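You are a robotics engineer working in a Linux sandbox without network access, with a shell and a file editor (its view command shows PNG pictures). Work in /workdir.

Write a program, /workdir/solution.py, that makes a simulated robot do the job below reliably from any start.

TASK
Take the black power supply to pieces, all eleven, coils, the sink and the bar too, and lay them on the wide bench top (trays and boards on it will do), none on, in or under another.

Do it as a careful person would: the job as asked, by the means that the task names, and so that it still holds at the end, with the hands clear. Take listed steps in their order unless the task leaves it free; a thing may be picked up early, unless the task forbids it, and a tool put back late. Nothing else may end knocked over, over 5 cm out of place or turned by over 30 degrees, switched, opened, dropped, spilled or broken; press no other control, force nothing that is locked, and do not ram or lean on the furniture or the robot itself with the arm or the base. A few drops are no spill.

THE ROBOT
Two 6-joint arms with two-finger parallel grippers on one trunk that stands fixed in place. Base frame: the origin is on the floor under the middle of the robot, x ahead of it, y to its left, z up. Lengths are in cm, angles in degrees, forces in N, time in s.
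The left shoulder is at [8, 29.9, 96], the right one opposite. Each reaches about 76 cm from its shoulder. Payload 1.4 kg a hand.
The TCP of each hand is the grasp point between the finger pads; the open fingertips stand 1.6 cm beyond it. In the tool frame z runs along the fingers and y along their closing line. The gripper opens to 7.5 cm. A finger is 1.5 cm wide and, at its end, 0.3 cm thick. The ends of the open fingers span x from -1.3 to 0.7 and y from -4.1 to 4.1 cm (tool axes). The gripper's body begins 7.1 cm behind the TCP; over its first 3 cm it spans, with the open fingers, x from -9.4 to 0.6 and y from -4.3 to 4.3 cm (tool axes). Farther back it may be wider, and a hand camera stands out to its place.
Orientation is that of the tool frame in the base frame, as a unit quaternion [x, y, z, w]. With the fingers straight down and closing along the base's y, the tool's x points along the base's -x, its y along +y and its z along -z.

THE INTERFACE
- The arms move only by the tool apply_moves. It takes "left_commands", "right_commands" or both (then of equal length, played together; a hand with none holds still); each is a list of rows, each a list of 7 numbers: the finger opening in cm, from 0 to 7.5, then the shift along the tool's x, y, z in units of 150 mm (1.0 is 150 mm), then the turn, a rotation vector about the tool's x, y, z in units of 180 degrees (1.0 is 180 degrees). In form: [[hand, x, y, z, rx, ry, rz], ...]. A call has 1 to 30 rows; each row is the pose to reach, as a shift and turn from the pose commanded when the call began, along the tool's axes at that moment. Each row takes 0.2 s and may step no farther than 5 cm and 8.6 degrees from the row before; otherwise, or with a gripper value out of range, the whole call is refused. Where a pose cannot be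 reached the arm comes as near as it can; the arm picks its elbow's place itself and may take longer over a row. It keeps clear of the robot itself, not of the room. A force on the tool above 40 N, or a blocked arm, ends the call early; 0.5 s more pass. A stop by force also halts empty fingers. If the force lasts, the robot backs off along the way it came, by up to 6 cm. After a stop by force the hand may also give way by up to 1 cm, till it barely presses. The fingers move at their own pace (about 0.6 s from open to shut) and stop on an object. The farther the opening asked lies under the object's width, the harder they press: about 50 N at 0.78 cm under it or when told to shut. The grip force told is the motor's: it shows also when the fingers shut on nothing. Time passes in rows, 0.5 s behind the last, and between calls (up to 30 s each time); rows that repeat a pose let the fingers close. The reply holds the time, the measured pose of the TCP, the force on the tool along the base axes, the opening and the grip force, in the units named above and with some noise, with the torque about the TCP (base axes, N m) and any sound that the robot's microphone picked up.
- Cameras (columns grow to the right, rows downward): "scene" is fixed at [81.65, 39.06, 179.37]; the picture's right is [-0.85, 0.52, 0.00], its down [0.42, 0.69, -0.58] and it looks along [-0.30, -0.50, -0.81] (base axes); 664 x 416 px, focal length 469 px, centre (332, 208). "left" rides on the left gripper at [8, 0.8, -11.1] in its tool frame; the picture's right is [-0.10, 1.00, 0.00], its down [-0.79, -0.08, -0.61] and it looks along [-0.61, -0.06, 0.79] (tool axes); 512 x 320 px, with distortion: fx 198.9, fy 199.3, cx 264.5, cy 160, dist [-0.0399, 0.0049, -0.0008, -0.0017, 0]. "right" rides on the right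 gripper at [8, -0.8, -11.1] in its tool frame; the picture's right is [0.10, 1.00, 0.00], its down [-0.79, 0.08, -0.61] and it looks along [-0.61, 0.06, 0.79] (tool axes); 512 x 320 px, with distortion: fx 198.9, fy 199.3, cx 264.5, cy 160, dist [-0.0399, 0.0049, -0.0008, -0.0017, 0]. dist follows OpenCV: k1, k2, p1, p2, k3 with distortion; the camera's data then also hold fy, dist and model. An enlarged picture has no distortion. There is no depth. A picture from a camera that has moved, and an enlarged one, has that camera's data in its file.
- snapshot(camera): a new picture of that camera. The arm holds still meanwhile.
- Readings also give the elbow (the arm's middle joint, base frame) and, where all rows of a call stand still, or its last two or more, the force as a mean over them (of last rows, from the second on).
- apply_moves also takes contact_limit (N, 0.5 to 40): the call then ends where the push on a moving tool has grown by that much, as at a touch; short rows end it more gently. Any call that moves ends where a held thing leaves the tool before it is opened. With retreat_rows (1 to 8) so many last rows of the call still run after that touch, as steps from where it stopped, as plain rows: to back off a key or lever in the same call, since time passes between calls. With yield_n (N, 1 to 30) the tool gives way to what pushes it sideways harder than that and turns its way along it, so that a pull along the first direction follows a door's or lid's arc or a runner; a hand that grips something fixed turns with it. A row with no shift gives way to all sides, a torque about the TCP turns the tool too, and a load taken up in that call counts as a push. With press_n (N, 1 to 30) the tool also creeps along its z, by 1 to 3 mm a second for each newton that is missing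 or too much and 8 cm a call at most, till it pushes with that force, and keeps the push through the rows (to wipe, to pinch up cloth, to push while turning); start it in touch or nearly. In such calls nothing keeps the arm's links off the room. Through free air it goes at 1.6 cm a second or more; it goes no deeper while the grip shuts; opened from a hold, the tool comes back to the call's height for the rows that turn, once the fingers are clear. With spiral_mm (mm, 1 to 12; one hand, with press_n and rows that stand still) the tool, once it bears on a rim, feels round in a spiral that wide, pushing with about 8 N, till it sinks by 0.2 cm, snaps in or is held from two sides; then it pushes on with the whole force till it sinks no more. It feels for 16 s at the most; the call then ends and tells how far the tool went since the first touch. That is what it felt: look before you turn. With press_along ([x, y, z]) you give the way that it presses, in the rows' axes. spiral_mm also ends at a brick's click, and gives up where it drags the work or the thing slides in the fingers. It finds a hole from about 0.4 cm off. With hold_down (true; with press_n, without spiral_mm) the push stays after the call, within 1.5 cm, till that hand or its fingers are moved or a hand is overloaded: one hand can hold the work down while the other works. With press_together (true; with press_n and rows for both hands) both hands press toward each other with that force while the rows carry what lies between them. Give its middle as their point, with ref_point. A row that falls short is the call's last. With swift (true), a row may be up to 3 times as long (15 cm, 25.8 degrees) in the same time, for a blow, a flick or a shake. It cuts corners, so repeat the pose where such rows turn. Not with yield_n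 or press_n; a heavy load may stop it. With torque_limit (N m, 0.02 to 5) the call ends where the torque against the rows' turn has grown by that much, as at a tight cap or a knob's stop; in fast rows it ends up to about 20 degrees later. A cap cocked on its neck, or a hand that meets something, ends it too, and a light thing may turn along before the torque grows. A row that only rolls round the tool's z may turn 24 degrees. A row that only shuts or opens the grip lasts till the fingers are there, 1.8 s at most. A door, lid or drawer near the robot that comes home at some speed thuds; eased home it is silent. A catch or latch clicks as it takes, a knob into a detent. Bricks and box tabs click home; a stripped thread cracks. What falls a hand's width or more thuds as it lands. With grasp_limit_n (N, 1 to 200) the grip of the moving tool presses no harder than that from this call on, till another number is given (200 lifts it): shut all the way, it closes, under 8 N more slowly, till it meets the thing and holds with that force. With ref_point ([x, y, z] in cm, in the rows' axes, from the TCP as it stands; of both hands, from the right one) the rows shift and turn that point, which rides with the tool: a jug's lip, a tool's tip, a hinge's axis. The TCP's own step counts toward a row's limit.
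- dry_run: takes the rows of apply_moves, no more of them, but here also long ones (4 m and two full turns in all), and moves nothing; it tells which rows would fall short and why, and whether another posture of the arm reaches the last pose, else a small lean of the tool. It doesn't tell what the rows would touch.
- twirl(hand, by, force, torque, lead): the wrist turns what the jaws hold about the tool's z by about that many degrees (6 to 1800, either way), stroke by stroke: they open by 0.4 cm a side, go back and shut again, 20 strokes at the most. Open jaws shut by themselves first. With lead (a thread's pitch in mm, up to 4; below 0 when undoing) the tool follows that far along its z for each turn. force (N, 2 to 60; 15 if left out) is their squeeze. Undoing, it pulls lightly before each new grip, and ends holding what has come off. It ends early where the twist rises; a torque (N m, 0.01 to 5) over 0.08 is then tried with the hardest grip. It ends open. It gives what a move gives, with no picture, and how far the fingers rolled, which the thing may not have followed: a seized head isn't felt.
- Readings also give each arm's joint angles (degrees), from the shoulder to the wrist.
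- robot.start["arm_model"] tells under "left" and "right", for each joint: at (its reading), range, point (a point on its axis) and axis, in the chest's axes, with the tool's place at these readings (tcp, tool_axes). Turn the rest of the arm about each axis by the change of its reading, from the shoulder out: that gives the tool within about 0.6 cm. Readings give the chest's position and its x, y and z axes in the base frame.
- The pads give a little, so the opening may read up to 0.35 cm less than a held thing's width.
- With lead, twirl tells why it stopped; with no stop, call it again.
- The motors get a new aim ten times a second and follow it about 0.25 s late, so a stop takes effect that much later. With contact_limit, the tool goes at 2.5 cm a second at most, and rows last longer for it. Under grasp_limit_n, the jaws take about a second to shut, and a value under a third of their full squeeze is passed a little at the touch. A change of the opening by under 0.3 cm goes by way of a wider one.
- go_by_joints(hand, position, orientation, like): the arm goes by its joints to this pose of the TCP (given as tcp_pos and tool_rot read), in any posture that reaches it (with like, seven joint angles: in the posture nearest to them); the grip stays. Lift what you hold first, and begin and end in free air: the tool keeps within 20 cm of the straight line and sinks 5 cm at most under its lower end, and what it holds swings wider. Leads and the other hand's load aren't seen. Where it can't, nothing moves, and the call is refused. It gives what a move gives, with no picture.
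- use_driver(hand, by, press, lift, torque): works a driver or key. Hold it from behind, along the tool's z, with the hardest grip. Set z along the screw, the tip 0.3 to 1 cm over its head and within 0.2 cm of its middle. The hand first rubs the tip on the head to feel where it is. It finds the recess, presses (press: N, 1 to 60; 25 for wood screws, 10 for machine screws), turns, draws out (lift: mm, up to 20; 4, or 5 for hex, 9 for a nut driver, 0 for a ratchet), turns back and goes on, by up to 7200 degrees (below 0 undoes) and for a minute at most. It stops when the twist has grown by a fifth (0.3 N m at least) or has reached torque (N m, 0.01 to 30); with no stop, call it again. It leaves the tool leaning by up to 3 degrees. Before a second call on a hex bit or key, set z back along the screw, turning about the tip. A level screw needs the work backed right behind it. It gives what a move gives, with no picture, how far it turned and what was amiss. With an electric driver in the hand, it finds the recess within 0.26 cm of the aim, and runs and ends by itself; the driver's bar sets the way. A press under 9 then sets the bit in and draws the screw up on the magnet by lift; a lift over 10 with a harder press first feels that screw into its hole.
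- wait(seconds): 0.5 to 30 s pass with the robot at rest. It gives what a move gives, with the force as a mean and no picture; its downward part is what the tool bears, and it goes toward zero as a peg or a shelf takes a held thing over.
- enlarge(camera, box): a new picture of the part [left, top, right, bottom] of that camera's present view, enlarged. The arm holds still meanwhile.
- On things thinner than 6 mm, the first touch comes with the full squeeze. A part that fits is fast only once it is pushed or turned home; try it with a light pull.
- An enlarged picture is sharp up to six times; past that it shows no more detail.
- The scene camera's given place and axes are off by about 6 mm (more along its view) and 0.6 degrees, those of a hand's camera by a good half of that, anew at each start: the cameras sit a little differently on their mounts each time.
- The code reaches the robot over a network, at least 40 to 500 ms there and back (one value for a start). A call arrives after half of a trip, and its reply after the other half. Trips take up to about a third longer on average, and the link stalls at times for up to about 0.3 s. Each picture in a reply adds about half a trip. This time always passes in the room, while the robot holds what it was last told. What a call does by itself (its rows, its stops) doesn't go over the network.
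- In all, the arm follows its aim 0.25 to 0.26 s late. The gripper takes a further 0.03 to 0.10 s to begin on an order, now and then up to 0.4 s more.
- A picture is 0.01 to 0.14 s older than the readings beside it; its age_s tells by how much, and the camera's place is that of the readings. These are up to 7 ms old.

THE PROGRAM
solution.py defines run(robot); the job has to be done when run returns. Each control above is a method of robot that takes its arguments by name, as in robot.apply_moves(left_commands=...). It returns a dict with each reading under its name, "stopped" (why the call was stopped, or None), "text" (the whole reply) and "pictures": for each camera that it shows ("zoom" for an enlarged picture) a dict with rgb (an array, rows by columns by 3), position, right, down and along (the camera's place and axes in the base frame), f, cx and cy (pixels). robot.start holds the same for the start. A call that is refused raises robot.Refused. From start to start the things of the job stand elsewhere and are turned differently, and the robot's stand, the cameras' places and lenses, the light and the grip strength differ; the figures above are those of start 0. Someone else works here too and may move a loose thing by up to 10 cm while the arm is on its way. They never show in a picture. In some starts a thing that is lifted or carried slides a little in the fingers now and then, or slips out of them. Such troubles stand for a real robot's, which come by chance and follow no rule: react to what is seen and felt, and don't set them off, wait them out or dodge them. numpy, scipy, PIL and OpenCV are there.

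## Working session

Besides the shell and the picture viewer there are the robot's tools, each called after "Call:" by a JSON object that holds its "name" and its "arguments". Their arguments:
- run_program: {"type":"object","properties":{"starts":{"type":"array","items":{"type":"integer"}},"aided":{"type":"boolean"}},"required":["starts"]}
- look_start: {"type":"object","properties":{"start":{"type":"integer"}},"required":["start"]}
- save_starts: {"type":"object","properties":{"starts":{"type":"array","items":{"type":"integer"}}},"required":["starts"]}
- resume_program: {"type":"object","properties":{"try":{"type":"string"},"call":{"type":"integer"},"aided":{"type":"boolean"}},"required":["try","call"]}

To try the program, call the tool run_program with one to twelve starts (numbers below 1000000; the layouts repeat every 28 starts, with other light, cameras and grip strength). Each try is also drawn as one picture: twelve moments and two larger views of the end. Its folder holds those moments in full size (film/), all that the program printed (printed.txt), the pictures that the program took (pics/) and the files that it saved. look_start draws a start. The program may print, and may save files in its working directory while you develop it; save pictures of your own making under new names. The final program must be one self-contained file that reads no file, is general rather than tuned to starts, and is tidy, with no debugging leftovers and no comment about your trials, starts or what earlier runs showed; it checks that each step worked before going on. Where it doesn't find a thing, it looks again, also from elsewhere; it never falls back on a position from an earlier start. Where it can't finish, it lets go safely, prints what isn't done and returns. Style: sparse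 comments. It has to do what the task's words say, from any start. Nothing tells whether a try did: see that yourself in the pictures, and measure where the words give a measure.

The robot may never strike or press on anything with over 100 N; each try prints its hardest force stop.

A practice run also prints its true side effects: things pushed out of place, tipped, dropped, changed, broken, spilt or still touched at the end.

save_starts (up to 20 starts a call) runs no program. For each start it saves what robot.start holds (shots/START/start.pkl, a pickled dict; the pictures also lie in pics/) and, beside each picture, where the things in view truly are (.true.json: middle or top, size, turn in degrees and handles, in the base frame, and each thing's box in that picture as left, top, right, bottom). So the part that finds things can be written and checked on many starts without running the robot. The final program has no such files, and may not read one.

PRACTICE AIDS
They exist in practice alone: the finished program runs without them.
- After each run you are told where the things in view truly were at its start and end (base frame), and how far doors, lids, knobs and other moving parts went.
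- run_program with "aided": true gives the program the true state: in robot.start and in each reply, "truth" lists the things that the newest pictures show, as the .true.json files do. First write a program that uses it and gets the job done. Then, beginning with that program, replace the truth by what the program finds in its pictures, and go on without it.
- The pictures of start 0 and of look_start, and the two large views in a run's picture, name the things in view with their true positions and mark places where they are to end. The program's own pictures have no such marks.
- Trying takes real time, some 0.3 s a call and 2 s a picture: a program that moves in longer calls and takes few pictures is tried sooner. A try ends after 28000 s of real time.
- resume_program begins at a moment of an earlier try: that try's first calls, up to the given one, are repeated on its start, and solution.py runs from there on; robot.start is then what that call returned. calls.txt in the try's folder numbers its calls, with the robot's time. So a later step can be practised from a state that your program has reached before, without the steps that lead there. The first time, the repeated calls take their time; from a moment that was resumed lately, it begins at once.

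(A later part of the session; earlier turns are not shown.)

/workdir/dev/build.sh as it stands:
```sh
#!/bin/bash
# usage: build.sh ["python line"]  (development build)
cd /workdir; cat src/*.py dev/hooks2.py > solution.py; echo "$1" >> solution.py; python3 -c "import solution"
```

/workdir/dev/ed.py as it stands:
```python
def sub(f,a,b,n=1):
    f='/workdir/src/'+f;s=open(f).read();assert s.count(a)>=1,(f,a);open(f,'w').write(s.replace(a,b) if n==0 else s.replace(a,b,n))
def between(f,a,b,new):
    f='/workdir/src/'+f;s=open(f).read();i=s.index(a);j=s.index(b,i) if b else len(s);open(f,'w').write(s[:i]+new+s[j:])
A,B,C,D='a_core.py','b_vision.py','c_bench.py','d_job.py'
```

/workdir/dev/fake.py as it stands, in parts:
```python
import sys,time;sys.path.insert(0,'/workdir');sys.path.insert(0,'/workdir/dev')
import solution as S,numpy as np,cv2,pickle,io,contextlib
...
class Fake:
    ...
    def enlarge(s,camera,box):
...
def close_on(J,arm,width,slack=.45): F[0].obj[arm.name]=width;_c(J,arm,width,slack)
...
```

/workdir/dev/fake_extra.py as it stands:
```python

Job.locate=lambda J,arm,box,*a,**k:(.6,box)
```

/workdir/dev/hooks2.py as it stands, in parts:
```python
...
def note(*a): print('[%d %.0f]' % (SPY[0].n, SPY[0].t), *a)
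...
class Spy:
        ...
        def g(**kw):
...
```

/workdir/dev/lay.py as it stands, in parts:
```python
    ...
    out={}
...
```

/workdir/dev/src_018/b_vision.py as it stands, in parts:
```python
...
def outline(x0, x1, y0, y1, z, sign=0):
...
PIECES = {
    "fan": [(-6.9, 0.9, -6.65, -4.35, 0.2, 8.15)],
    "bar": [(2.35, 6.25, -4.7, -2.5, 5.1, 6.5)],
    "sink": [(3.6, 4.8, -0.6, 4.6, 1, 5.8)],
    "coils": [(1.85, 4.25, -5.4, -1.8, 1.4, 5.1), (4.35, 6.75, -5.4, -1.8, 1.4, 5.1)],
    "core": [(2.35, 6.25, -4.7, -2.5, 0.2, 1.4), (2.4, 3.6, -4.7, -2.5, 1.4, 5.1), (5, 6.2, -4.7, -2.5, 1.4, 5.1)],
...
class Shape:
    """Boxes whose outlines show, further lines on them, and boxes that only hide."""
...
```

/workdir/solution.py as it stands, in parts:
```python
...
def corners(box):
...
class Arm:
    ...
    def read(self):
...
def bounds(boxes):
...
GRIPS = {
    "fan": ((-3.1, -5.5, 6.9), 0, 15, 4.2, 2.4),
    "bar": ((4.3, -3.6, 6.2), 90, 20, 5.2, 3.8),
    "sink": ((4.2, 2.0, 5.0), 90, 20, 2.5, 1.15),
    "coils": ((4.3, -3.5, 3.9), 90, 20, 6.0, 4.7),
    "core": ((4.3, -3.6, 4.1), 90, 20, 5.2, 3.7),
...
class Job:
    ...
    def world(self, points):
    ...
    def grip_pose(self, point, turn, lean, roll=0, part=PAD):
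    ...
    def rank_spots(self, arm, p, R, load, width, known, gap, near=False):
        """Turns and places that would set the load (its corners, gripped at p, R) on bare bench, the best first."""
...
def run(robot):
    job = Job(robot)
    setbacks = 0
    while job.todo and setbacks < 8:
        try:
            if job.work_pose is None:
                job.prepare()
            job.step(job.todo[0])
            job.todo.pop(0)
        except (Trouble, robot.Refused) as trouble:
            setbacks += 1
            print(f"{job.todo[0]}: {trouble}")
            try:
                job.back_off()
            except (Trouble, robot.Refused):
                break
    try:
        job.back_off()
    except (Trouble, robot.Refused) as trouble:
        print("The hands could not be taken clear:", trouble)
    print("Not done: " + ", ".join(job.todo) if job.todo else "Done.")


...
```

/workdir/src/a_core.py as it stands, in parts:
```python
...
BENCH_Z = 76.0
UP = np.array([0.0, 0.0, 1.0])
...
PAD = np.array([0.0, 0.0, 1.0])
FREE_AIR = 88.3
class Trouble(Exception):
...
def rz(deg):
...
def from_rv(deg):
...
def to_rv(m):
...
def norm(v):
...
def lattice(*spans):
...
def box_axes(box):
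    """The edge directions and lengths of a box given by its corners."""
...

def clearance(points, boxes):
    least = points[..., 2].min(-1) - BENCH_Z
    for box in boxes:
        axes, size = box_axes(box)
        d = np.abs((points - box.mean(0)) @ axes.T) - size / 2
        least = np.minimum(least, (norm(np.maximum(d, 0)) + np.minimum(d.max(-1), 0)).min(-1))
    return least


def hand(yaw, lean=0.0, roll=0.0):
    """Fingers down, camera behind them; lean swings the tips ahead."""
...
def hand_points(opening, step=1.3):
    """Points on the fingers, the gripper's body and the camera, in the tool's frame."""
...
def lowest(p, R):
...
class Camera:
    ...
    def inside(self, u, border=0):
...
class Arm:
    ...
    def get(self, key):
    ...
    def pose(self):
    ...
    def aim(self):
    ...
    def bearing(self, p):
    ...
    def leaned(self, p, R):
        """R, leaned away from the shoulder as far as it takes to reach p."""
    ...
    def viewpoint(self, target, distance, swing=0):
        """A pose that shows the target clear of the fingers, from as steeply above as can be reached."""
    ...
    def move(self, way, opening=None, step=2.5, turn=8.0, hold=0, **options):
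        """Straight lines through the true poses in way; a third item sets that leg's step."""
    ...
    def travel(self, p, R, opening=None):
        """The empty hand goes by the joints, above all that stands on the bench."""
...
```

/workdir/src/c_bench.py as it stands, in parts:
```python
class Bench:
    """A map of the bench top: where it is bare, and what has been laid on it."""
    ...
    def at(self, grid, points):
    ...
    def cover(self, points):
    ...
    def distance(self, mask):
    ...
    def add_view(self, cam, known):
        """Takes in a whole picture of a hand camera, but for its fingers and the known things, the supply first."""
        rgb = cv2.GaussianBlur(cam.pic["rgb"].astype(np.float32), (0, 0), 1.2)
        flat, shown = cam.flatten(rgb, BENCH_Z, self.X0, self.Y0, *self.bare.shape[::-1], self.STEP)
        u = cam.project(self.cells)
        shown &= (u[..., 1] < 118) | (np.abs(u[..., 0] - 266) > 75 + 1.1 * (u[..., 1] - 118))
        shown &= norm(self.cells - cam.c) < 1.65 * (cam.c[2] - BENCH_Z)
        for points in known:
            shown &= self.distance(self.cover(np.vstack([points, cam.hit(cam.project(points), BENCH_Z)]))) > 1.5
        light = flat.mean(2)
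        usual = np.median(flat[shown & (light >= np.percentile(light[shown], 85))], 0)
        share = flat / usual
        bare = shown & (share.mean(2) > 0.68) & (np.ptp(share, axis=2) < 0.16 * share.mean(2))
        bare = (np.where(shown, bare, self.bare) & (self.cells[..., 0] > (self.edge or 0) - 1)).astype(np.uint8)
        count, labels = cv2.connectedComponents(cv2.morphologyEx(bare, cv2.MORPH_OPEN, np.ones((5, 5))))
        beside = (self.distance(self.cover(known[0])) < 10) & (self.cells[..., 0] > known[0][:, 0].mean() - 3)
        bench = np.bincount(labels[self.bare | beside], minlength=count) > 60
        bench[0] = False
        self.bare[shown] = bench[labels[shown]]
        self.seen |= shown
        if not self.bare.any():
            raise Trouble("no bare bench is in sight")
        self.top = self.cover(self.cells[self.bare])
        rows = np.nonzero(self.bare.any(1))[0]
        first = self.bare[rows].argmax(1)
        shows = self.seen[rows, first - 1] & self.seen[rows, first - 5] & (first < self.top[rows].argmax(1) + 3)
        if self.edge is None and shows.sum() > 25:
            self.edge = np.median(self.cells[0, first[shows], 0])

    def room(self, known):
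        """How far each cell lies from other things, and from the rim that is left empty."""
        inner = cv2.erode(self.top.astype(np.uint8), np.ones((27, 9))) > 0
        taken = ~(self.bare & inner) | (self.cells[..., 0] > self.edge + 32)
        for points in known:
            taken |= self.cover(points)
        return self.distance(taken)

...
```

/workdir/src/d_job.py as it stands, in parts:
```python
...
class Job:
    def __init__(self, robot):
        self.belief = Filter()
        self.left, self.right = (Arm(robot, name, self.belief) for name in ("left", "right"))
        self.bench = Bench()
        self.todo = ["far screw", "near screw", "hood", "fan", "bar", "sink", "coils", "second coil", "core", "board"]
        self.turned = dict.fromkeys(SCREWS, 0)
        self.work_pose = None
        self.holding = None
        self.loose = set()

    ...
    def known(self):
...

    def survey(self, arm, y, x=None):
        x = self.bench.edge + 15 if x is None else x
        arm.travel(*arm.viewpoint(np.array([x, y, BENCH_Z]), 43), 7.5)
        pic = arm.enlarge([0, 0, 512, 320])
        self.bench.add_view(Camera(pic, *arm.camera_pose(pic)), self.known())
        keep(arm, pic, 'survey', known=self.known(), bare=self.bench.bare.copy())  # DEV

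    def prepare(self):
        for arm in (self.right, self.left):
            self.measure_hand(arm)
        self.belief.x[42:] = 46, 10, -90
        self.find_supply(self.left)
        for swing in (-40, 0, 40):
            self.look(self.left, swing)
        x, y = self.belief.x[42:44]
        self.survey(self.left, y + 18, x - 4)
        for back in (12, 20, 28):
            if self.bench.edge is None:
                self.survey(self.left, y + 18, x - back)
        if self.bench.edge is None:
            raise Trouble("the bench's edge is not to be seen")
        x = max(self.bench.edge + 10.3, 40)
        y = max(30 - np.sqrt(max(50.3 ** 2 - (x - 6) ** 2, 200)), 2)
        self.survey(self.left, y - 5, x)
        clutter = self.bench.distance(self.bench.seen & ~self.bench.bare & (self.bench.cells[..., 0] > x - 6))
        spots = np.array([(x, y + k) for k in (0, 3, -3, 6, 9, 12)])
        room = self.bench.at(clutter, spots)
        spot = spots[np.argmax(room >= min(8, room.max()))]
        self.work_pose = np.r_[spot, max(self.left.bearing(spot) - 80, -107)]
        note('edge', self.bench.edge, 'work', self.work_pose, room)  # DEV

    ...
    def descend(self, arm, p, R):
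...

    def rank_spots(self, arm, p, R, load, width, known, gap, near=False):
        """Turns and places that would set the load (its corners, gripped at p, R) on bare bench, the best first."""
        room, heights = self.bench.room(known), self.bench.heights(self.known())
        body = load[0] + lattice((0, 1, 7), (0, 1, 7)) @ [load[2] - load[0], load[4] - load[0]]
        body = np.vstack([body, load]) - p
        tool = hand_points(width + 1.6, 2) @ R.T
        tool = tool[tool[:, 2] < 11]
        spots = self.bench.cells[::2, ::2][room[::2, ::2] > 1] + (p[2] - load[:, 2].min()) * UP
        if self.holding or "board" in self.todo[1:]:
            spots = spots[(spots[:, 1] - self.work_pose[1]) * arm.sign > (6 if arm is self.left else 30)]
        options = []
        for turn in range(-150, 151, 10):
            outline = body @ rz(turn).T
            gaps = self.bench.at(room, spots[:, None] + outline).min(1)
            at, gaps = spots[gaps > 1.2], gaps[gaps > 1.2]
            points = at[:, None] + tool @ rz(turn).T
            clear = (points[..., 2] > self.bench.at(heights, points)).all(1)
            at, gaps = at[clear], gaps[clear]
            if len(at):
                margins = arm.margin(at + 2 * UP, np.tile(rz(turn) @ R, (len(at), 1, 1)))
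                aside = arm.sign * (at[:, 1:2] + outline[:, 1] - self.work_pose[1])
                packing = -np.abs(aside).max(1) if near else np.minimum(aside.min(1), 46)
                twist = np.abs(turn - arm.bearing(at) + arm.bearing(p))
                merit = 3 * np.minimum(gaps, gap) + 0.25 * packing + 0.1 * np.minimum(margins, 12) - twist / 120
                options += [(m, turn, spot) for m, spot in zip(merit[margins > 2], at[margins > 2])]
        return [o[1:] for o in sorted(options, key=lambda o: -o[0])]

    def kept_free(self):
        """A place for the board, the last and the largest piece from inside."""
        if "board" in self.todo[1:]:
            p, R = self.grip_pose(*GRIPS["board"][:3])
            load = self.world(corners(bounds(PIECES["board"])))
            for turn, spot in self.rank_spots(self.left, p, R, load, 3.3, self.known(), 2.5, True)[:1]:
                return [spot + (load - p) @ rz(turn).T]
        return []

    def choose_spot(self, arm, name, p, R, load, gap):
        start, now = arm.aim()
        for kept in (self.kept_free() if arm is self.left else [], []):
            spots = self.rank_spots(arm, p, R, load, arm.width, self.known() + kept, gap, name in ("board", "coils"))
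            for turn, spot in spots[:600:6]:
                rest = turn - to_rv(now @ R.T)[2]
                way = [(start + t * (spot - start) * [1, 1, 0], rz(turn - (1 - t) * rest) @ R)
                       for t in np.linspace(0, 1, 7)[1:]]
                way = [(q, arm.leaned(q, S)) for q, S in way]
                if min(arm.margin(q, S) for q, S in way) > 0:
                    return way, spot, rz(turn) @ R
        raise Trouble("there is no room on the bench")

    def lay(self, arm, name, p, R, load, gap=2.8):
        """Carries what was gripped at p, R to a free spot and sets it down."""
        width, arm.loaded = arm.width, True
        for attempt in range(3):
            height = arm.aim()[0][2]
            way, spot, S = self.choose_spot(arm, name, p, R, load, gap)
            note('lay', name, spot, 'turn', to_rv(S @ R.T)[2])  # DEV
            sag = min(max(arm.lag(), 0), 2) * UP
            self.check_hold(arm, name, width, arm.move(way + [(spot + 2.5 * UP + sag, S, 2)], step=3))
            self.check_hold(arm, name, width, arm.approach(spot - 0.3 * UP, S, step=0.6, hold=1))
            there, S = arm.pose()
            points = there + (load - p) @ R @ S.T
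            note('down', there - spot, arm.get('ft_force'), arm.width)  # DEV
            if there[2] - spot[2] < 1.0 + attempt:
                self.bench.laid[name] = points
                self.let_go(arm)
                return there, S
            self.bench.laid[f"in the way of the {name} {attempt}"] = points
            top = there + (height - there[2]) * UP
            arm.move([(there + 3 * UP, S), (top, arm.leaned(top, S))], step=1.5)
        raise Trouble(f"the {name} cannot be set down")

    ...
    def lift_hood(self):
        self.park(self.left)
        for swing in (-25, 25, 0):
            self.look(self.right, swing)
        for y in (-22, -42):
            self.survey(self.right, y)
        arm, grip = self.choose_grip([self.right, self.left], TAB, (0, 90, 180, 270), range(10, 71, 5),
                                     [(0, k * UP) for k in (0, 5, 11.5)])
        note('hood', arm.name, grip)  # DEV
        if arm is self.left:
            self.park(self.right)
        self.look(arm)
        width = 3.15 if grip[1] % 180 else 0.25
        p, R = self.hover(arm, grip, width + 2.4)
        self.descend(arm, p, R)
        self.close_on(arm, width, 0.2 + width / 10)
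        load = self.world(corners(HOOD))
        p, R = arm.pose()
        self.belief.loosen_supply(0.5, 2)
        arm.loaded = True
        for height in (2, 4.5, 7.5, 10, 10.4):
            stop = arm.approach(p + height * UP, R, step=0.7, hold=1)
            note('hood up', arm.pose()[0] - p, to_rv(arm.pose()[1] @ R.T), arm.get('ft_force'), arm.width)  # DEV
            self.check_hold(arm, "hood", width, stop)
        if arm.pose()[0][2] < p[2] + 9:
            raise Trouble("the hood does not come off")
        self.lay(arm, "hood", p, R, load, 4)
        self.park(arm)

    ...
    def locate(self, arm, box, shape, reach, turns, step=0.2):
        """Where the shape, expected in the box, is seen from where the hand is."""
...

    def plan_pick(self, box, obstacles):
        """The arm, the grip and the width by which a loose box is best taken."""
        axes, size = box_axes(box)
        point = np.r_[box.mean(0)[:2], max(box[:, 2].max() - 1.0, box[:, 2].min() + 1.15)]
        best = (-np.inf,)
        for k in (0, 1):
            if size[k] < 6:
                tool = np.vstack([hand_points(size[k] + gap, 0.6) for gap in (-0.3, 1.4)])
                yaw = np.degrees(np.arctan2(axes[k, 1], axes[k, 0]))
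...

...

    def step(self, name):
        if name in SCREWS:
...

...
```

```bash
cd /workdir && grep -E "lay|edge" /tmp/fake22.txt /tmp/fake18.txt | cut -c1-120; sed -i 's/^    open(f.\/tmp\/fake{n}.txt.,.w.).write(o.getvalue())/&;pickle.dump((f.job.bench,f.job.belief,f.job.work_pose,f.job.todo),open(f"\/tmp\/fake{n}.pkl","wb"))/' dev/fake.py; cat > /tmp/t.py <<'EOF'
import re
s=open('/workdir/solution.py').read()
s=s.replace('''            print(f"{job.todo[0]}: {trouble}")''','''            print(f"{job.todo[0]}: {trouble}");traceback.print_exc(file=__import__('sys').stdout);setbacks=9''')
open('/workdir/solution.py','w').write(s)
EOF
python3 /tmp/t.py; python3 dev/fake.py 26 22; head -20 /tmp/fake26.txt
```

```text
/tmp/fake22.txt:[12 22] edge 42.5 work [  52.8    11.56 -101.5 ] [ 8.79  6.4  11.79  4.39  4.2   5.6 ]
/tmp/fake22.txt:[52 84] lay far screw [48.   47.   78.34] turn 40.0
/tmp/fake22.txt:[84 149] lay near screw [54.  48.  78.5] turn 0.0
/tmp/fake22.txt:[106 196] lay hood [ 57.  -46.   86.2] turn -29.999999999999996
/tmp/fake22.txt:[128 250] lay fan [53.   43.   83.67] turn 99.99999999999999
/tmp/fake22.txt:[141 276] lay bar [60.   37.   78.04] turn 29.999999999999993
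/tmp/fake22.txt:[154 303] lay sink [52.   37.   80.94] turn 10.000000000000002
/tmp/fake22.txt:[167 330] lay coils [57.   25.   79.44] turn 20.000000000000004
/tmp/fake22.txt:[177 350] lay second coil [55.  32.  79.7] turn -9.999999999999998
/tmp/fake22.txt:[190 376] lay core [48.   31.   80.84] turn 20.0
/tmp/fake22.txt:[217 439] TROUBLE there is no room on the bench ['step:1256', 'take_out:1183', 'lay:1047', 'choose_spot:
/tmp/fake22.txt:[244 501] TROUBLE there is no room on the bench ['step:1256', 'take_out:1183', 'lay:1047', 'choose_spot:
/tmp/fake22.txt:[271 564] TROUBLE there is no room on the bench ['step:1256', 'take_out:1183', 'lay:1047', 'choose_spot:
/tmp/fake22.txt:[298 626] TROUBLE there is no room on the bench ['step:1256', 'take_out:1183', 'lay:1047', 'choose_spot:
/tmp/fake22.txt:[325 688] TROUBLE there is no room on the bench ['step:1256', 'take_out:1183', 'lay:1047', 'choose_spot:
/tmp/fake22.txt:[352 750] TROUBLE there is no room on the bench ['step:1256', 'take_out:1183', 'lay:1047', 'choose_spot:
/tmp/fake22.txt:[379 812] TROUBLE there is no room on the bench ['step:1256', 'take_out:1183', 'lay:1047', 'choose_spot:
/tmp/fake22.txt:[406 875] TROUBLE there is no room on the bench ['step:1256', 'take_out:1183', 'lay:1047', 'choose_spot:
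/tmp/fake18.txt:[12 22] edge 42.5 work [  52.8    11.56 -101.5 ] [12.99 14.7  11.29 15.29 15.28 12.89]
/tmp/fake18.txt:[64 106] lay far screw [53.   62.   78.35] turn 50.000000000000014
/tmp/fake18.txt:[96 173] lay near screw [48.  59.  78.5] turn 20.000000000000004
/tmp/fake18.txt:[118 220] lay hood [ 56.  -47.   86.2] turn -149.99999999999997
/tmp/fake18.txt:[140 273] lay fan [51.   54.   83.67] turn 100.00000000000003
/tmp/fake18.txt:[153 300] lay bar [57.   47.   78.04] turn 49.99999999999998
/tmp/fake18.txt:[166 328] lay sink [49.   47.   80.94] turn 49.99999999999999
/tmp/fake18.txt:[179 356] lay coils [59.   37.   79.44] turn 29.999999999999993
26 [45. -7.] t 25 cpu 0 ['far screw', 'near screw', 'hood', 'fan', 'bar', 'sink', 'coils', 'second coil', 'core', 'board'] {'margin': (7.7, 'far screw', 1), 'hands': (17.1, 'far screw', 1), 'supply': (9.7, 'far screw', 6), 'clutter': (18.1, 'far screw', 1)} []
22 [ 65. -12.] t 456 cpu 28 ['board'] {'margin': (1.1, 'far screw', 18), 'hands': (2.5, 'coils', 164), 'supply': (0.2, 'board', 220), 'clutter': (8.8, 'bar', 144), 'laid': (0.7, 'second coil', 179)} ["[217 439] TROUBLE there is no room on the bench ['step:1256', 'take_out:1183', 'lay:1047', 'choose_spot:1040'] w 3.3 0.0"]
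far screw: the left arm cannot reach there
Traceback (most recent call last):
  File "/workdir/solution.py", line 1282, in run
    job.prepare()
    ~~~~~~~~~~~^^
  File "/workdir/solution.py", line 861, in prepare
    self.survey(self.left, y + 18, x - back)
    ~~~~~~~~~~~^^^^^^^^^^^^^^^^^^^^^^^^^^^^^
  File "/workdir/solution.py", line 845, in survey
    arm.travel(*arm.viewpoint(np.array([x, y, BENCH_Z]), 43), 7.5)
    ~~~~~~~~~~^^^^^^^^^^^^^^^^^^^^^^^^^^^^^^^^^^^^^^^^^^^^^^^^^^^^
  File "/workdir/solution.py", line 418, in travel
    raise Trouble(f"the {self.name} arm cannot reach there")
solution.Trouble: the left arm cannot reach there
Not done: far screw, near screw, hood, fan, bar, sink, coils, second coil, core, board
[14 25] end
                                                                                                                                                                                                                                                                                                                                                                                                                                                                                                                                                                                                                                                                                                                                                                                                                                                                                                                                                                                                                                                                                                                                                                                                                                                                                                                                                                                                                                                                                                                                                                                                                                                                                                                 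                                                                                                                                                                                                                                                                                                                                                                                                                                                                   
```

View /workdir/viz/a.png

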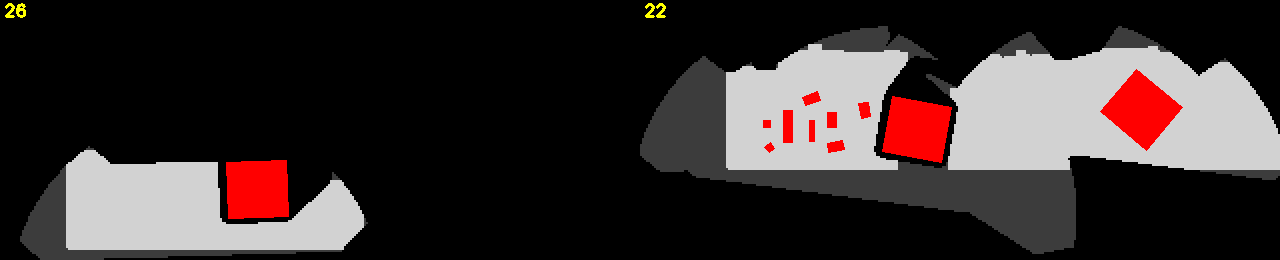

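```bash
cd /workdir && cat > /tmp/e2.py <<'EOF'
import sys;sys.path.insert(0,'/workdir/dev')
from ed import *
sub(C,"self.seen[rows, first - 5]","self.seen[rows, first - 3]")
between(D,"    def survey(","        pic = arm.enlarge([0, 0, 512","""    def survey(self, arm, y, x=None, swing=0):
        x = self.bench.edge + 15 if x is None else max(x, 32)
        arm.travel(*arm.viewpoint(np.array([x, y, BENCH_Z]), 43, swing), 7.5)
""")
between(D,"        self.survey(self.left, y + 18, x - 4)","        if self.bench.edge is None:\n            raise","""        for back, swing in ((4, 0), (10, 50), (18, -50), (26, 50)):
            if self.bench.edge is None:
                self.survey(self.left, y + 18, x - back, swing)
""")
sub(D,"""        note('edge',""","""        cells = self.bench.cells[self.bench.room([]) > 1.5]
        area = np.sum((cells[:, 1] > spot[1] + 10) & (norm(cells[:, :2] - [6, 30]) < 56)) * Bench.STEP ** 2
        self.gap = np.interp(area, (300, 600), (1.7, 2.8))
        note('area', area, self.gap)  # DEV
        note('edge',""")
sub(D,"        self.work_pose = None\n","        self.work_pose = self.gap = None\n")
sub(D,"""                aside = arm.sign * (at[:, 1:2] + outline[:, 1] - self.work_pose[1])
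                packing = -np.abs(aside).max(1) if near else np.minimum(aside.min(1), 46)
""","""                aside = norm((at[:, None] + outline)[..., :2] - [self.bench.edge, self.work_pose[1]])
                packing = -aside.max(1) if near else np.minimum(aside.min(1), 50)
""")
sub(D,"self.known(), 2.5, True)","self.known(), self.gap, True)")
sub(D,"""name in ("board", "coils"))""","""name == "board")""")
sub(D,"""                if min(arm.margin(q, S) for q, S in way) > 0:
                    return""","""                if min(arm.margin(q, S) for q, S in way) > 0 and (
                        name != "coils" or self.plan_parting(spot + (load - p) @ rz(turn).T, 0.4)):
                    return""")
sub(D,"def lay(self, arm, name, p, R, load, gap=2.8):","def lay(self, arm, name, p, R, load):")
sub(D,"self.choose_spot(arm, name, p, R, load, gap)","self.choose_spot(arm, name, p, R, load)")
sub(D,"""    def choose_spot(self, arm, name, p, R, load, gap):
        start, now = arm.aim()
""","""    def choose_spot(self, arm, name, p, R, load):
        start, now = arm.aim()
        gap = 4 if name == "hood" else self.gap
""")
sub(D,"""self.lay(arm, "hood", p, R, load, 4)""","""self.lay(arm, "hood", p, R, load)""")
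between(D,"    def plan_pick(","    def step(",'''    def plan_pick(self, box, obstacles, spare=0.05):
        """The best grip on a loose box: its merit, the hand's pose and the width; or None."""
        axes, size = box_axes(box)
        point = np.r_[box.mean(0)[:2], max(box[:, 2].max() - 1.0, box[:, 2].min() + 1.15)]
        obstacles = [b for b in obstacles if norm(b.mean(0) - point) < 24]
        grips = []
        for k in np.nonzero(size[:2] < 6)[0]:
            tool = np.vstack([hand_points(size[k] + gap, 0.8) for gap in (-0.3, 1.4)])
            yaw = np.degrees(np.arctan2(axes[k, 1], axes[k, 0]))
            for turn, lean, aside in lattice((-90, 90, 2), (0, 40, 5), (-0.35, 0.35, 3)):
                R = hand(yaw + turn, lean)
                p = point + aside * axes[1 - k] - R @ PAD
                margin = self.left.margin(np.array([p, p + 3 * UP]), np.array([R, R])).min()
                if margin > 5 * spare:
                    room = clearance(p + tool @ R.T + np.arange(0, 6, 0.8)[:, None, None] * UP, obstacles).min()
                    merit = 10 * min(room, 0.6) + 0.2 * min(margin, 12) - abs(lean - 15) / 30 - abs(aside)
                    if room > spare:
                        grips.append((merit, p, R, size[k]))
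        return max(grips, key=lambda g: g[0], default=None)

    def plan_parting(self, pair, spare=0.05):
        """The best grip on one coil of the pair, that coil's box and the other's; or None."""
        half = (pair[2] - pair[0]) / 2
        halves = [pair - np.outer([0, 0, 1, 1] * 2, half), pair + np.outer([1, 1, 0, 0] * 2, half)]
        others = [box for name, box in self.bench.laid.items() if name != "coils"] + self.known()[:1]
        plans = [(self.plan_pick(a, others + [b], spare), a, b) for a, b in (halves, halves[::-1])]
        return max((plan for plan in plans if plan[0]), key=lambda plan: plan[0][0], default=None)

    def part_coils(self):
        arm, pair = self.left, self.bench.laid["coils"]
        shape = Shape(np.array(PIECES["coils"]) - [4.3, 4.3, -3.6, -3.6, 1.4, 1.4],
                      [e for x in (-1.25, 1.25) for e in outline(x - 0.62, x + 0.62, -1.15, 1.15, 3.7)])
        pair = pair - (pair[:, 2].min() - BENCH_Z) * UP
        for _ in range(4):
            score, pair = self.locate(arm, pair, shape, 2, range(-12, 13, 4))
            if score < 0.3:
                raise Trouble("the coils are not where they were put")
            plan = self.plan_parting(pair)
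            if plan is None:
                raise Trouble("the coils cannot be got at")
            (_, p, R, width), taken, left = plan
            if norm(arm.pose()[0] - p - 4 * UP) < 2.5 and abs(to_rv(R @ arm.pose()[1].T)[2]) < 20:
                break
            top = p + (FREE_AIR - lowest(p, R)) * UP
            arm.travel(top, arm.leaned(top, R), width + 1.4)
            arm.move([(p + 4 * UP, arm.leaned(p + 4 * UP, R))])
        self.descend(arm, p, R)
        self.close_on(arm, width)
        p, R = arm.pose()
        self.bench.laid["coils"] = left
        top = p + 9.5 * UP
        arm.move([(p + 3 * UP, R, 0.8), (top, arm.leaned(top, R))], step=1.5)
        self.lay(arm, "second coil", p, R, taken)

''')
EOF
python3 /tmp/e2.py && dev/build.sh "HALT=('slipped',)"; (python3 dev/fake.py 26 4 > /tmp/f1.txt &  python3 dev/fake.py 22 18 > /tmp/f2.txt; wait); cat /tmp/f1.txt /tmp/f2.txt; grep -h area /tmp/fake{26,4,22,18}.txt;  grep -E "lay|edge" /tmp/fake22.txt | cut -c1-100 | head -14
```

```text
26 [45. -7.] t 472 cpu 30 [] {'margin': (2.6, 'far screw', 25), 'hands': (2.5, 'coils', 160), 'supply': (0.3, 'near screw', 59), 'clutter': (4.7, 'fan', 115), 'laid': (0.3, 'bar', 140)} []
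4 [ 45. -12.] t 468 cpu 29 [] {'margin': (2.6, 'far screw', 25), 'hands': (2.5, 'coils', 160), 'supply': (0.3, 'near screw', 59), 'clutter': (4.8, 'fan', 115), 'laid': (0.9, 'second coil', 171)} []
22 [ 65. -12.] t 892 cpu 52 ['board'] {'margin': (1.1, 'far screw', 18), 'hands': (2.5, 'coils', 164), 'supply': (0.2, 'board', 409), 'clutter': (8.5, 'far screw', 55), 'laid': (1.3, 'bar', 144)} ["[217 440] TROUBLE there is no room on the bench ['step:1261', 'take_out:1188', 'lay:1052', 'choose_spot:1045'] w 3.3 0.0", "[244 502] TROUBLE there is no room on the bench ['step:1261', 'take_out:1188', 'lay:1052', 'choose_spot:1045'] w 3.3 0.0"]
18 [65.  3.] t 482 cpu 30 [] {'margin': (3.1, 'second coil', 184), 'hands': (2.5, 'coils', 176), 'supply': (0.2, 'far screw', 31), 'clutter': (10.4, 'fan', 131), 'laid': (1.2, 'bar', 156)} []
[12 22] area 509.75 2.4690833333333333
[12 22] area 360.5 1.9218333333333333
[12 22] area 427.0 2.1656666666666666
[12 22] area 342.25 1.8549166666666665
[12 22] edge 42.5 work [  52.8    11.56 -101.5 ] [ 8.79  6.4  11.79  4.39  4.2   5.6 ]
[52 84] lay far screw [62.   48.   78.34] turn 10.0
[84 149] lay near screw [52.  48.  78.5] turn 50.0
[106 197] lay hood [ 57.  -46.   86.2] turn -29.999999999999996
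[128 250] lay fan [50.   44.   83.67] turn 80.00000000000003
[141 276] lay bar [59.   44.   78.04] turn 29.999999999999993
[154 304] lay sink [59.   39.   80.94] turn 10.000000000000002
[167 330] lay coils [59.   32.   79.44] turn 59.99999999999999
[177 350] lay second coil [60.   27.   79.64] turn 9.999999999999998
[190 376] lay core [50.   38.   80.84] turn 80.00000000000001
[217 440] TROUBLE there is no room on the bench ['step:1261', 'take_out:1188', 'lay:1052', 'choose_s
[244 502] TROUBLE there is no room on the bench ['step:1261', 'take_out:1188', 'lay:1052', 'choose_s
[271 564] TROUBLE there is no room on the bench ['step:1261', 'take_out:1188', 'lay:1052', 'choose_s
[298 627] TROUBLE there is no room on the bench ['step:1261', 'take_out:1188', 'lay:1052', 'choose_s
```

```bash
cd /workdir && cat > /tmp/t.py <<'EOF'
import sys;sys.path.insert(0,'/workdir');sys.path.insert(0,'/workdir/dev')
import solution as S,pickle
from solution import *
from mont import mont
class R: start=pickle.load(open('/workdir/shots/0/start.pkl','rb'))
J=Job(R);J.bench,b,J.work_pose,J.todo=pickle.load(open('/tmp/fake22.pkl','rb'));J.belief.x=b.x;J.gap=1.85
B=J.bench
p, Q = J.grip_pose(*GRIPS["board"][:3]);load = J.world(corners(bounds(PIECES["board"])))
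o=J.rank_spots(J.left,p,Q,load,3.3,J.known(),1.85,True);print(len(o),o[:3])
o=J.rank_spots(J.left,p,Q,load,3.3,J.known()[:1],1.85,True);print(len(o),o[:3])
room=B.room(J.known());im=np.dstack([(room>1.2)*100+B.bare*100+B.seen*40]*3).astype(np.uint8);im=cv2.resize(im,None,fx=5,fy=5,interpolation=0)
for c in J.known(): cv2.fillConvexPoly(im,cv2.convexHull(((c[:,:2]-[B.X0,B.Y0])*10).astype(np.int32)),(0,0,255))
for t,s in o[:1]: cv2.polylines(im,[cv2.convexHull((((s+(load-p)@rz(t).T)[:,:2]-[B.X0,B.Y0])*10).astype(np.int32))],1,(255,0,0),2)
cv2.imwrite('/workdir/viz/a.png',np.ascontiguousarray(im[700:1450,280:700].transpose(1,0,2)[::-1,::-1]))
EOF
python3 /tmp/t.py
```

```text
0 []
72 [(50, array([53.  , 29.  , 79.19])), (10, array([49.  , 30.  , 79.19])), (20, array([50.  , 30.  , 79.19]))]
```

View /workdir/viz/a.png

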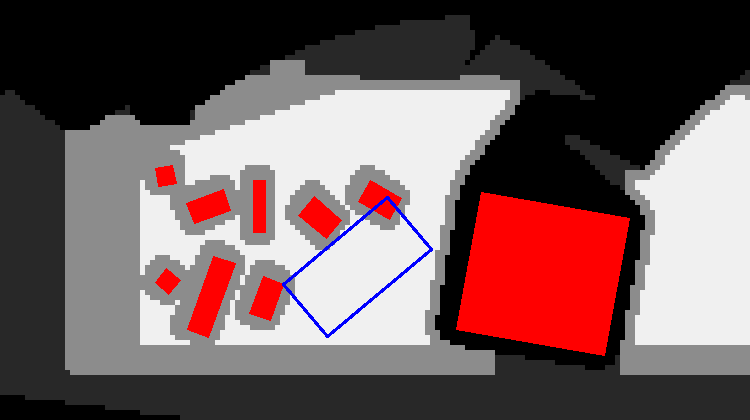

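```bash
cd /workdir && cat > /tmp/e3.py <<'EOF'
import sys;sys.path.insert(0,'/workdir/dev')
from ed import *
sub(C,"        taken = ~(self.bare & inner) |","        bare = self.bare | (self.distance(self.cover(known[0])) <= 2)\n        taken = ~(bare & inner) |")
sub(D,"self.bench.room([]) > 1.5]","self.bench.bare & (self.bench.cells[..., 0] > self.bench.edge + 3.5)]")
sub(D,"np.interp(area, (300, 600), (1.7, 2.8))","np.interp(area, (450, 750), (1.8, 2.8))")
between(D,"    def rank_spots(","    def lay(",'''    def rank_spots(self, arm, p, R, load, width, known, gap, near=False):
        """Turns and places that would set the load (its corners, gripped at p, R) on bare bench, the best first."""
        room, heights = self.bench.room(known), self.bench.heights(self.known())
        body = load[0] + lattice((0, 1, 7), (0, 1, 7)) @ [load[2] - load[0], load[4] - load[0]]
        body = np.vstack([body, load]) - p
        tool = hand_points(width + 1.6, 2) @ R.T
        tool = tool[tool[:, 2] < 11]
        spots = self.bench.cells[::2, ::2][room[::2, ::2] > 1]
        spots = spots[norm(spots[:, :2] - [6, 30 * arm.sign]) < 68]
        if self.holding or "board" in self.todo[1:]:
            spots = spots[(spots[:, 1] - self.work_pose[1]) * arm.sign > (6 if arm is self.left else 30)]
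        options = []
        for turn, tilt in lattice((-150, 150, 31), (0, 12, 2 if gap < 2.3 else 1)):
            T = rz(turn) @ from_rv(-tilt * R[:, 1])
            outline = body @ T.T
            gaps = self.bench.at(room, spots[:, None] + outline).min(1)
            at, gaps = spots[gaps > 1.2] - outline[:, 2].min() * UP, gaps[gaps > 1.2]
            points = at[:, None] + tool @ T.T
            clear = (points[..., 2] > self.bench.at(heights, points)).all(1)
            at, gaps = at[clear], gaps[clear]
            if len(at):
                margins = arm.margin(at + 2 * UP, np.tile(T @ R, (len(at), 1, 1)))
                aside = norm((at[:, None] + outline)[..., :2] - [self.bench.edge, self.work_pose[1]])
                packing = -aside.max(1) if near else np.minimum(aside.min(1), 50)
                twist = np.abs(turn - arm.bearing(at) + arm.bearing(p))
                merit = (3 * np.minimum(gaps, gap) + 0.25 * packing + 0.05 * np.minimum(margins, 12)
                         - twist / 120 - tilt / 50)
                options += [(m, T, spot) for m, spot in zip(merit[margins > 2], at[margins > 2])]
        return [o[1:] for o in sorted(options, key=lambda o: -o[0])]

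    def kept_free(self):
        """A place for the board, the last and the largest piece from inside."""
        if "board" in self.todo[1:]:
            p, R = self.grip_pose(*GRIPS["board"][:3])
            load = self.world(corners(bounds(PIECES["board"])))
            for T, spot in self.rank_spots(self.left, p, R, load, 3.3, self.known(), 2.4, True)[:1]:
                return [spot + (load - p) @ T.T]
        return []

    def choose_spot(self, arm, name, p, R, load):
        start, now = arm.aim()
        gap = 4 if name == "hood" else self.gap
        for kept in (self.kept_free() if arm is self.left else [], []):
            spots = self.rank_spots(arm, p, R, load, arm.width, self.known() + kept, gap, name == "board")
            for T, spot in spots[:600:6]:
                rest = to_rv(T @ R @ now.T)[2]
                way = [(start + t * (spot - start) * [1, 1, 0], rz((t - 1) * rest) @ T @ R)
                       for t in np.linspace(0, 1, 7)[1:]]
                way = [(q, arm.leaned(q, S)) for q, S in way]
                if min(arm.margin(q, S) for q, S in way) > 0 and (
                        name != "coils" or self.plan_parting(upright(spot + (load - p) @ T.T), 0.4)):
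                    return way, spot, T @ R
        raise Trouble("there is no room on the bench")

''')
sub(A,"def clearance(",'''def upright(box):
    """The box as it stands once it has settled on the bench."""
    axes, size = box_axes(box)
    R = rz(np.degrees(np.arctan2(axes[0, 1], axes[0, 0])))
    foot = box[::2].mean(0)
    return (corners(np.c_[np.zeros(3), size]) - size * [0.5, 0.5, 0]) @ R.T + [foot[0], foot[1], BENCH_Z]


def clearance(''')
sub(D,"self.bench.laid[name] = points","self.bench.laid[name] = upright(points)")
sub(D,"        pair = pair - (pair[:, 2].min() - BENCH_Z) * UP\n","")
EOF
python3 /tmp/e3.py && dev/build.sh "HALT=('slipped',)"; (python3 dev/fake.py 4 18 > /tmp/f1.txt &  python3 dev/fake.py 22 17 > /tmp/f2.txt; wait); cat /tmp/f1.txt /tmp/f2.txt; grep -h area /tmp/fake{4,18,22,17}.txt;  grep -E "lay|edge" /tmp/fake22.txt | cut -c1-100 | head -12
```

```text
4 [ 45. -12.] t 469 cpu 37 [] {'margin': (2.6, 'far screw', 25), 'hands': (2.5, 'coils', 160), 'supply': (0.3, 'near screw', 59), 'clutter': (4.8, 'fan', 115), 'laid': (1.6, 'bar', 140)} []
18 [65.  3.] t 484 cpu 40 [] {'margin': (3.1, 'second coil', 190), 'hands': (2.5, 'coils', 176), 'supply': (0.2, 'far screw', 31), 'clutter': (7.5, 'bar', 156), 'laid': (0.6, 'second coil', 188)} []
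22 [ 65. -12.] t 455 cpu 49 [] {'margin': (1.1, 'far screw', 18), 'hands': (2.5, 'coils', 164), 'supply': (0.2, 'far screw', 23), 'clutter': (4.1, 'second coil', 180), 'laid': (0.7, 'second coil', 175)} []
17 [60. -7.] t 474 cpu 32 [] {'margin': (3.7, 'second coil', 186), 'hands': (2.5, 'coils', 172), 'supply': (0.2, 'far screw', 31), 'clutter': (6.7, 'sink', 165), 'laid': (-0.0, 'bar', 151)} []
[12 22] area 573.75 2.2125
[12 22] area 374.75 1.8
[12 22] area 501.5 1.9716666666666667
[12 22] area 860.5 2.8
[12 22] edge 42.5 work [  52.8    11.56 -101.5 ] [ 8.79  6.4  11.79  4.39  4.2   5.6 ]
[52 84] lay far screw [62.   48.   78.34] turn 10.0
[84 149] lay near screw [54.  49.  78.5] turn 0.0
[106 196] lay hood [ 57.  -46.   86.2] turn -29.999999999999996
[128 250] lay fan [51.   46.   83.67] turn 80.0
[141 275] lay bar [64.   42.   78.15] turn 39.851264355653505
[154 303] lay sink [58.   41.   80.94] turn 0.0
[167 330] lay coils [49.   40.   79.69] turn 89.64119032794859
[177 350] lay second coil [66.   35.   79.47] turn 29.999999999999993
[190 377] lay core [58.   47.   80.84] turn 20.000000000000004
[217 443] lay board [52.   28.   79.19] turn 39.999999999999986
```

```bash
cd /workdir && cat > /tmp/e4.py <<'EOF'
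import sys;sys.path.insert(0,'/workdir/dev')
from ed import *
sub(D,"tool = hand_points(width + 1.6, 2) @ R.T\n        tool = tool[tool[:, 2] < 11]","tool = np.vstack([hand_points(w, 1.5) for w in (width / 2, width + 1.6)]) @ R.T\n        tool = np.unique(tool[tool[:, 2] < 11], axis=0)")
EOF
python3 /tmp/e4.py && dev/build.sh "HALT=('slipped',)"; python3 dev/fake.py 17; python3 - <<'EOF'
import pickle,numpy as np
for s in (24,1,16,19,21,18,25):
    d=pickle.load(open(f'/workdir/runs/018_start{s}/log.pkl','rb'))
    last={}
    for e in d:
        for t in (e['truth'] or {}).get('things',[]) if isinstance(e['truth'],dict) else (e['truth'] or []):
            if t['name']=='brass hood screw' and t['centre'][2]<80: last[tuple(np.round(t['centre'][:2]))]=(t['centre'],t['tilt'],t['size'])
    print(s,list(last.values()),[l.split('screw')[1][:16] for l in open(f'/workdir/runs/018_start{s}/printed.txt') if 'lay' in l and 'screw' in l and 'TROU' not in l])
EOF
```

```text
17 [60. -7.] t 473 cpu 33 [] {'margin': (2.9, 'sink', 163), 'hands': (2.5, 'coils', 172), 'supply': (0.2, 'far screw', 31), 'clutter': (6.4, 'core', 201), 'laid': (0.8, 'second coil', 183)} []
24 [([43.9, 42.0, 77.1], 0, [1.3, 1.3, 2.2]), ([49.6, 42.3, 77.1], 0, [1.3, 1.3, 2.2])] [' [44.   42.   78', ' [50.   42.   78']
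1 [([36.0, 53.0, 77.1], 0, [1.3, 1.3, 2.2]), ([41.8, 48.1, 77.1], 0, [1.3, 1.3, 2.2])] [' [38.   54.   78', ' [44.   49.   78']
16 [([49.9, 47.5, 77.1], 0, [1.3, 1.3, 2.2]), ([44.8, 46.7, 77.1], 0, [1.3, 1.3, 2.2])] [' [49.   48.   78', ' [44.   47.   78']
19 [([39.5, 54.8, 77.1], 0, [1.3, 1.3, 2.2]), ([34.7, 55.8, 77.1], 0, [1.3, 1.3, 2.2])] [' [40.   55.   78', ' [35.   56.   78']
21 [([55.9, 51.4, 76.7], 90, [1.3, 1.3, 2.2]), ([50.3, 49.3, 77.1], 0, [1.3, 1.3, 2.2])] [' [55.   50.   78', ' [49.   49.   78']
18 [([49.3, 63.0, 77.1], 0, [1.3, 1.3, 2.2]), ([49.2, 57.9, 77.1], 0, [1.3, 1.3, 2.2])] [' [49.   63.   78', ' [49.   58.   78']
25 [([57.3, 42.4, 77.1], 0, [1.3, 1.3, 2.2]), ([51.8, 42.8, 77.1], 0, [1.3, 1.3, 2.2])] [' [56.   42.   78', ' [51.   42.   78']
```

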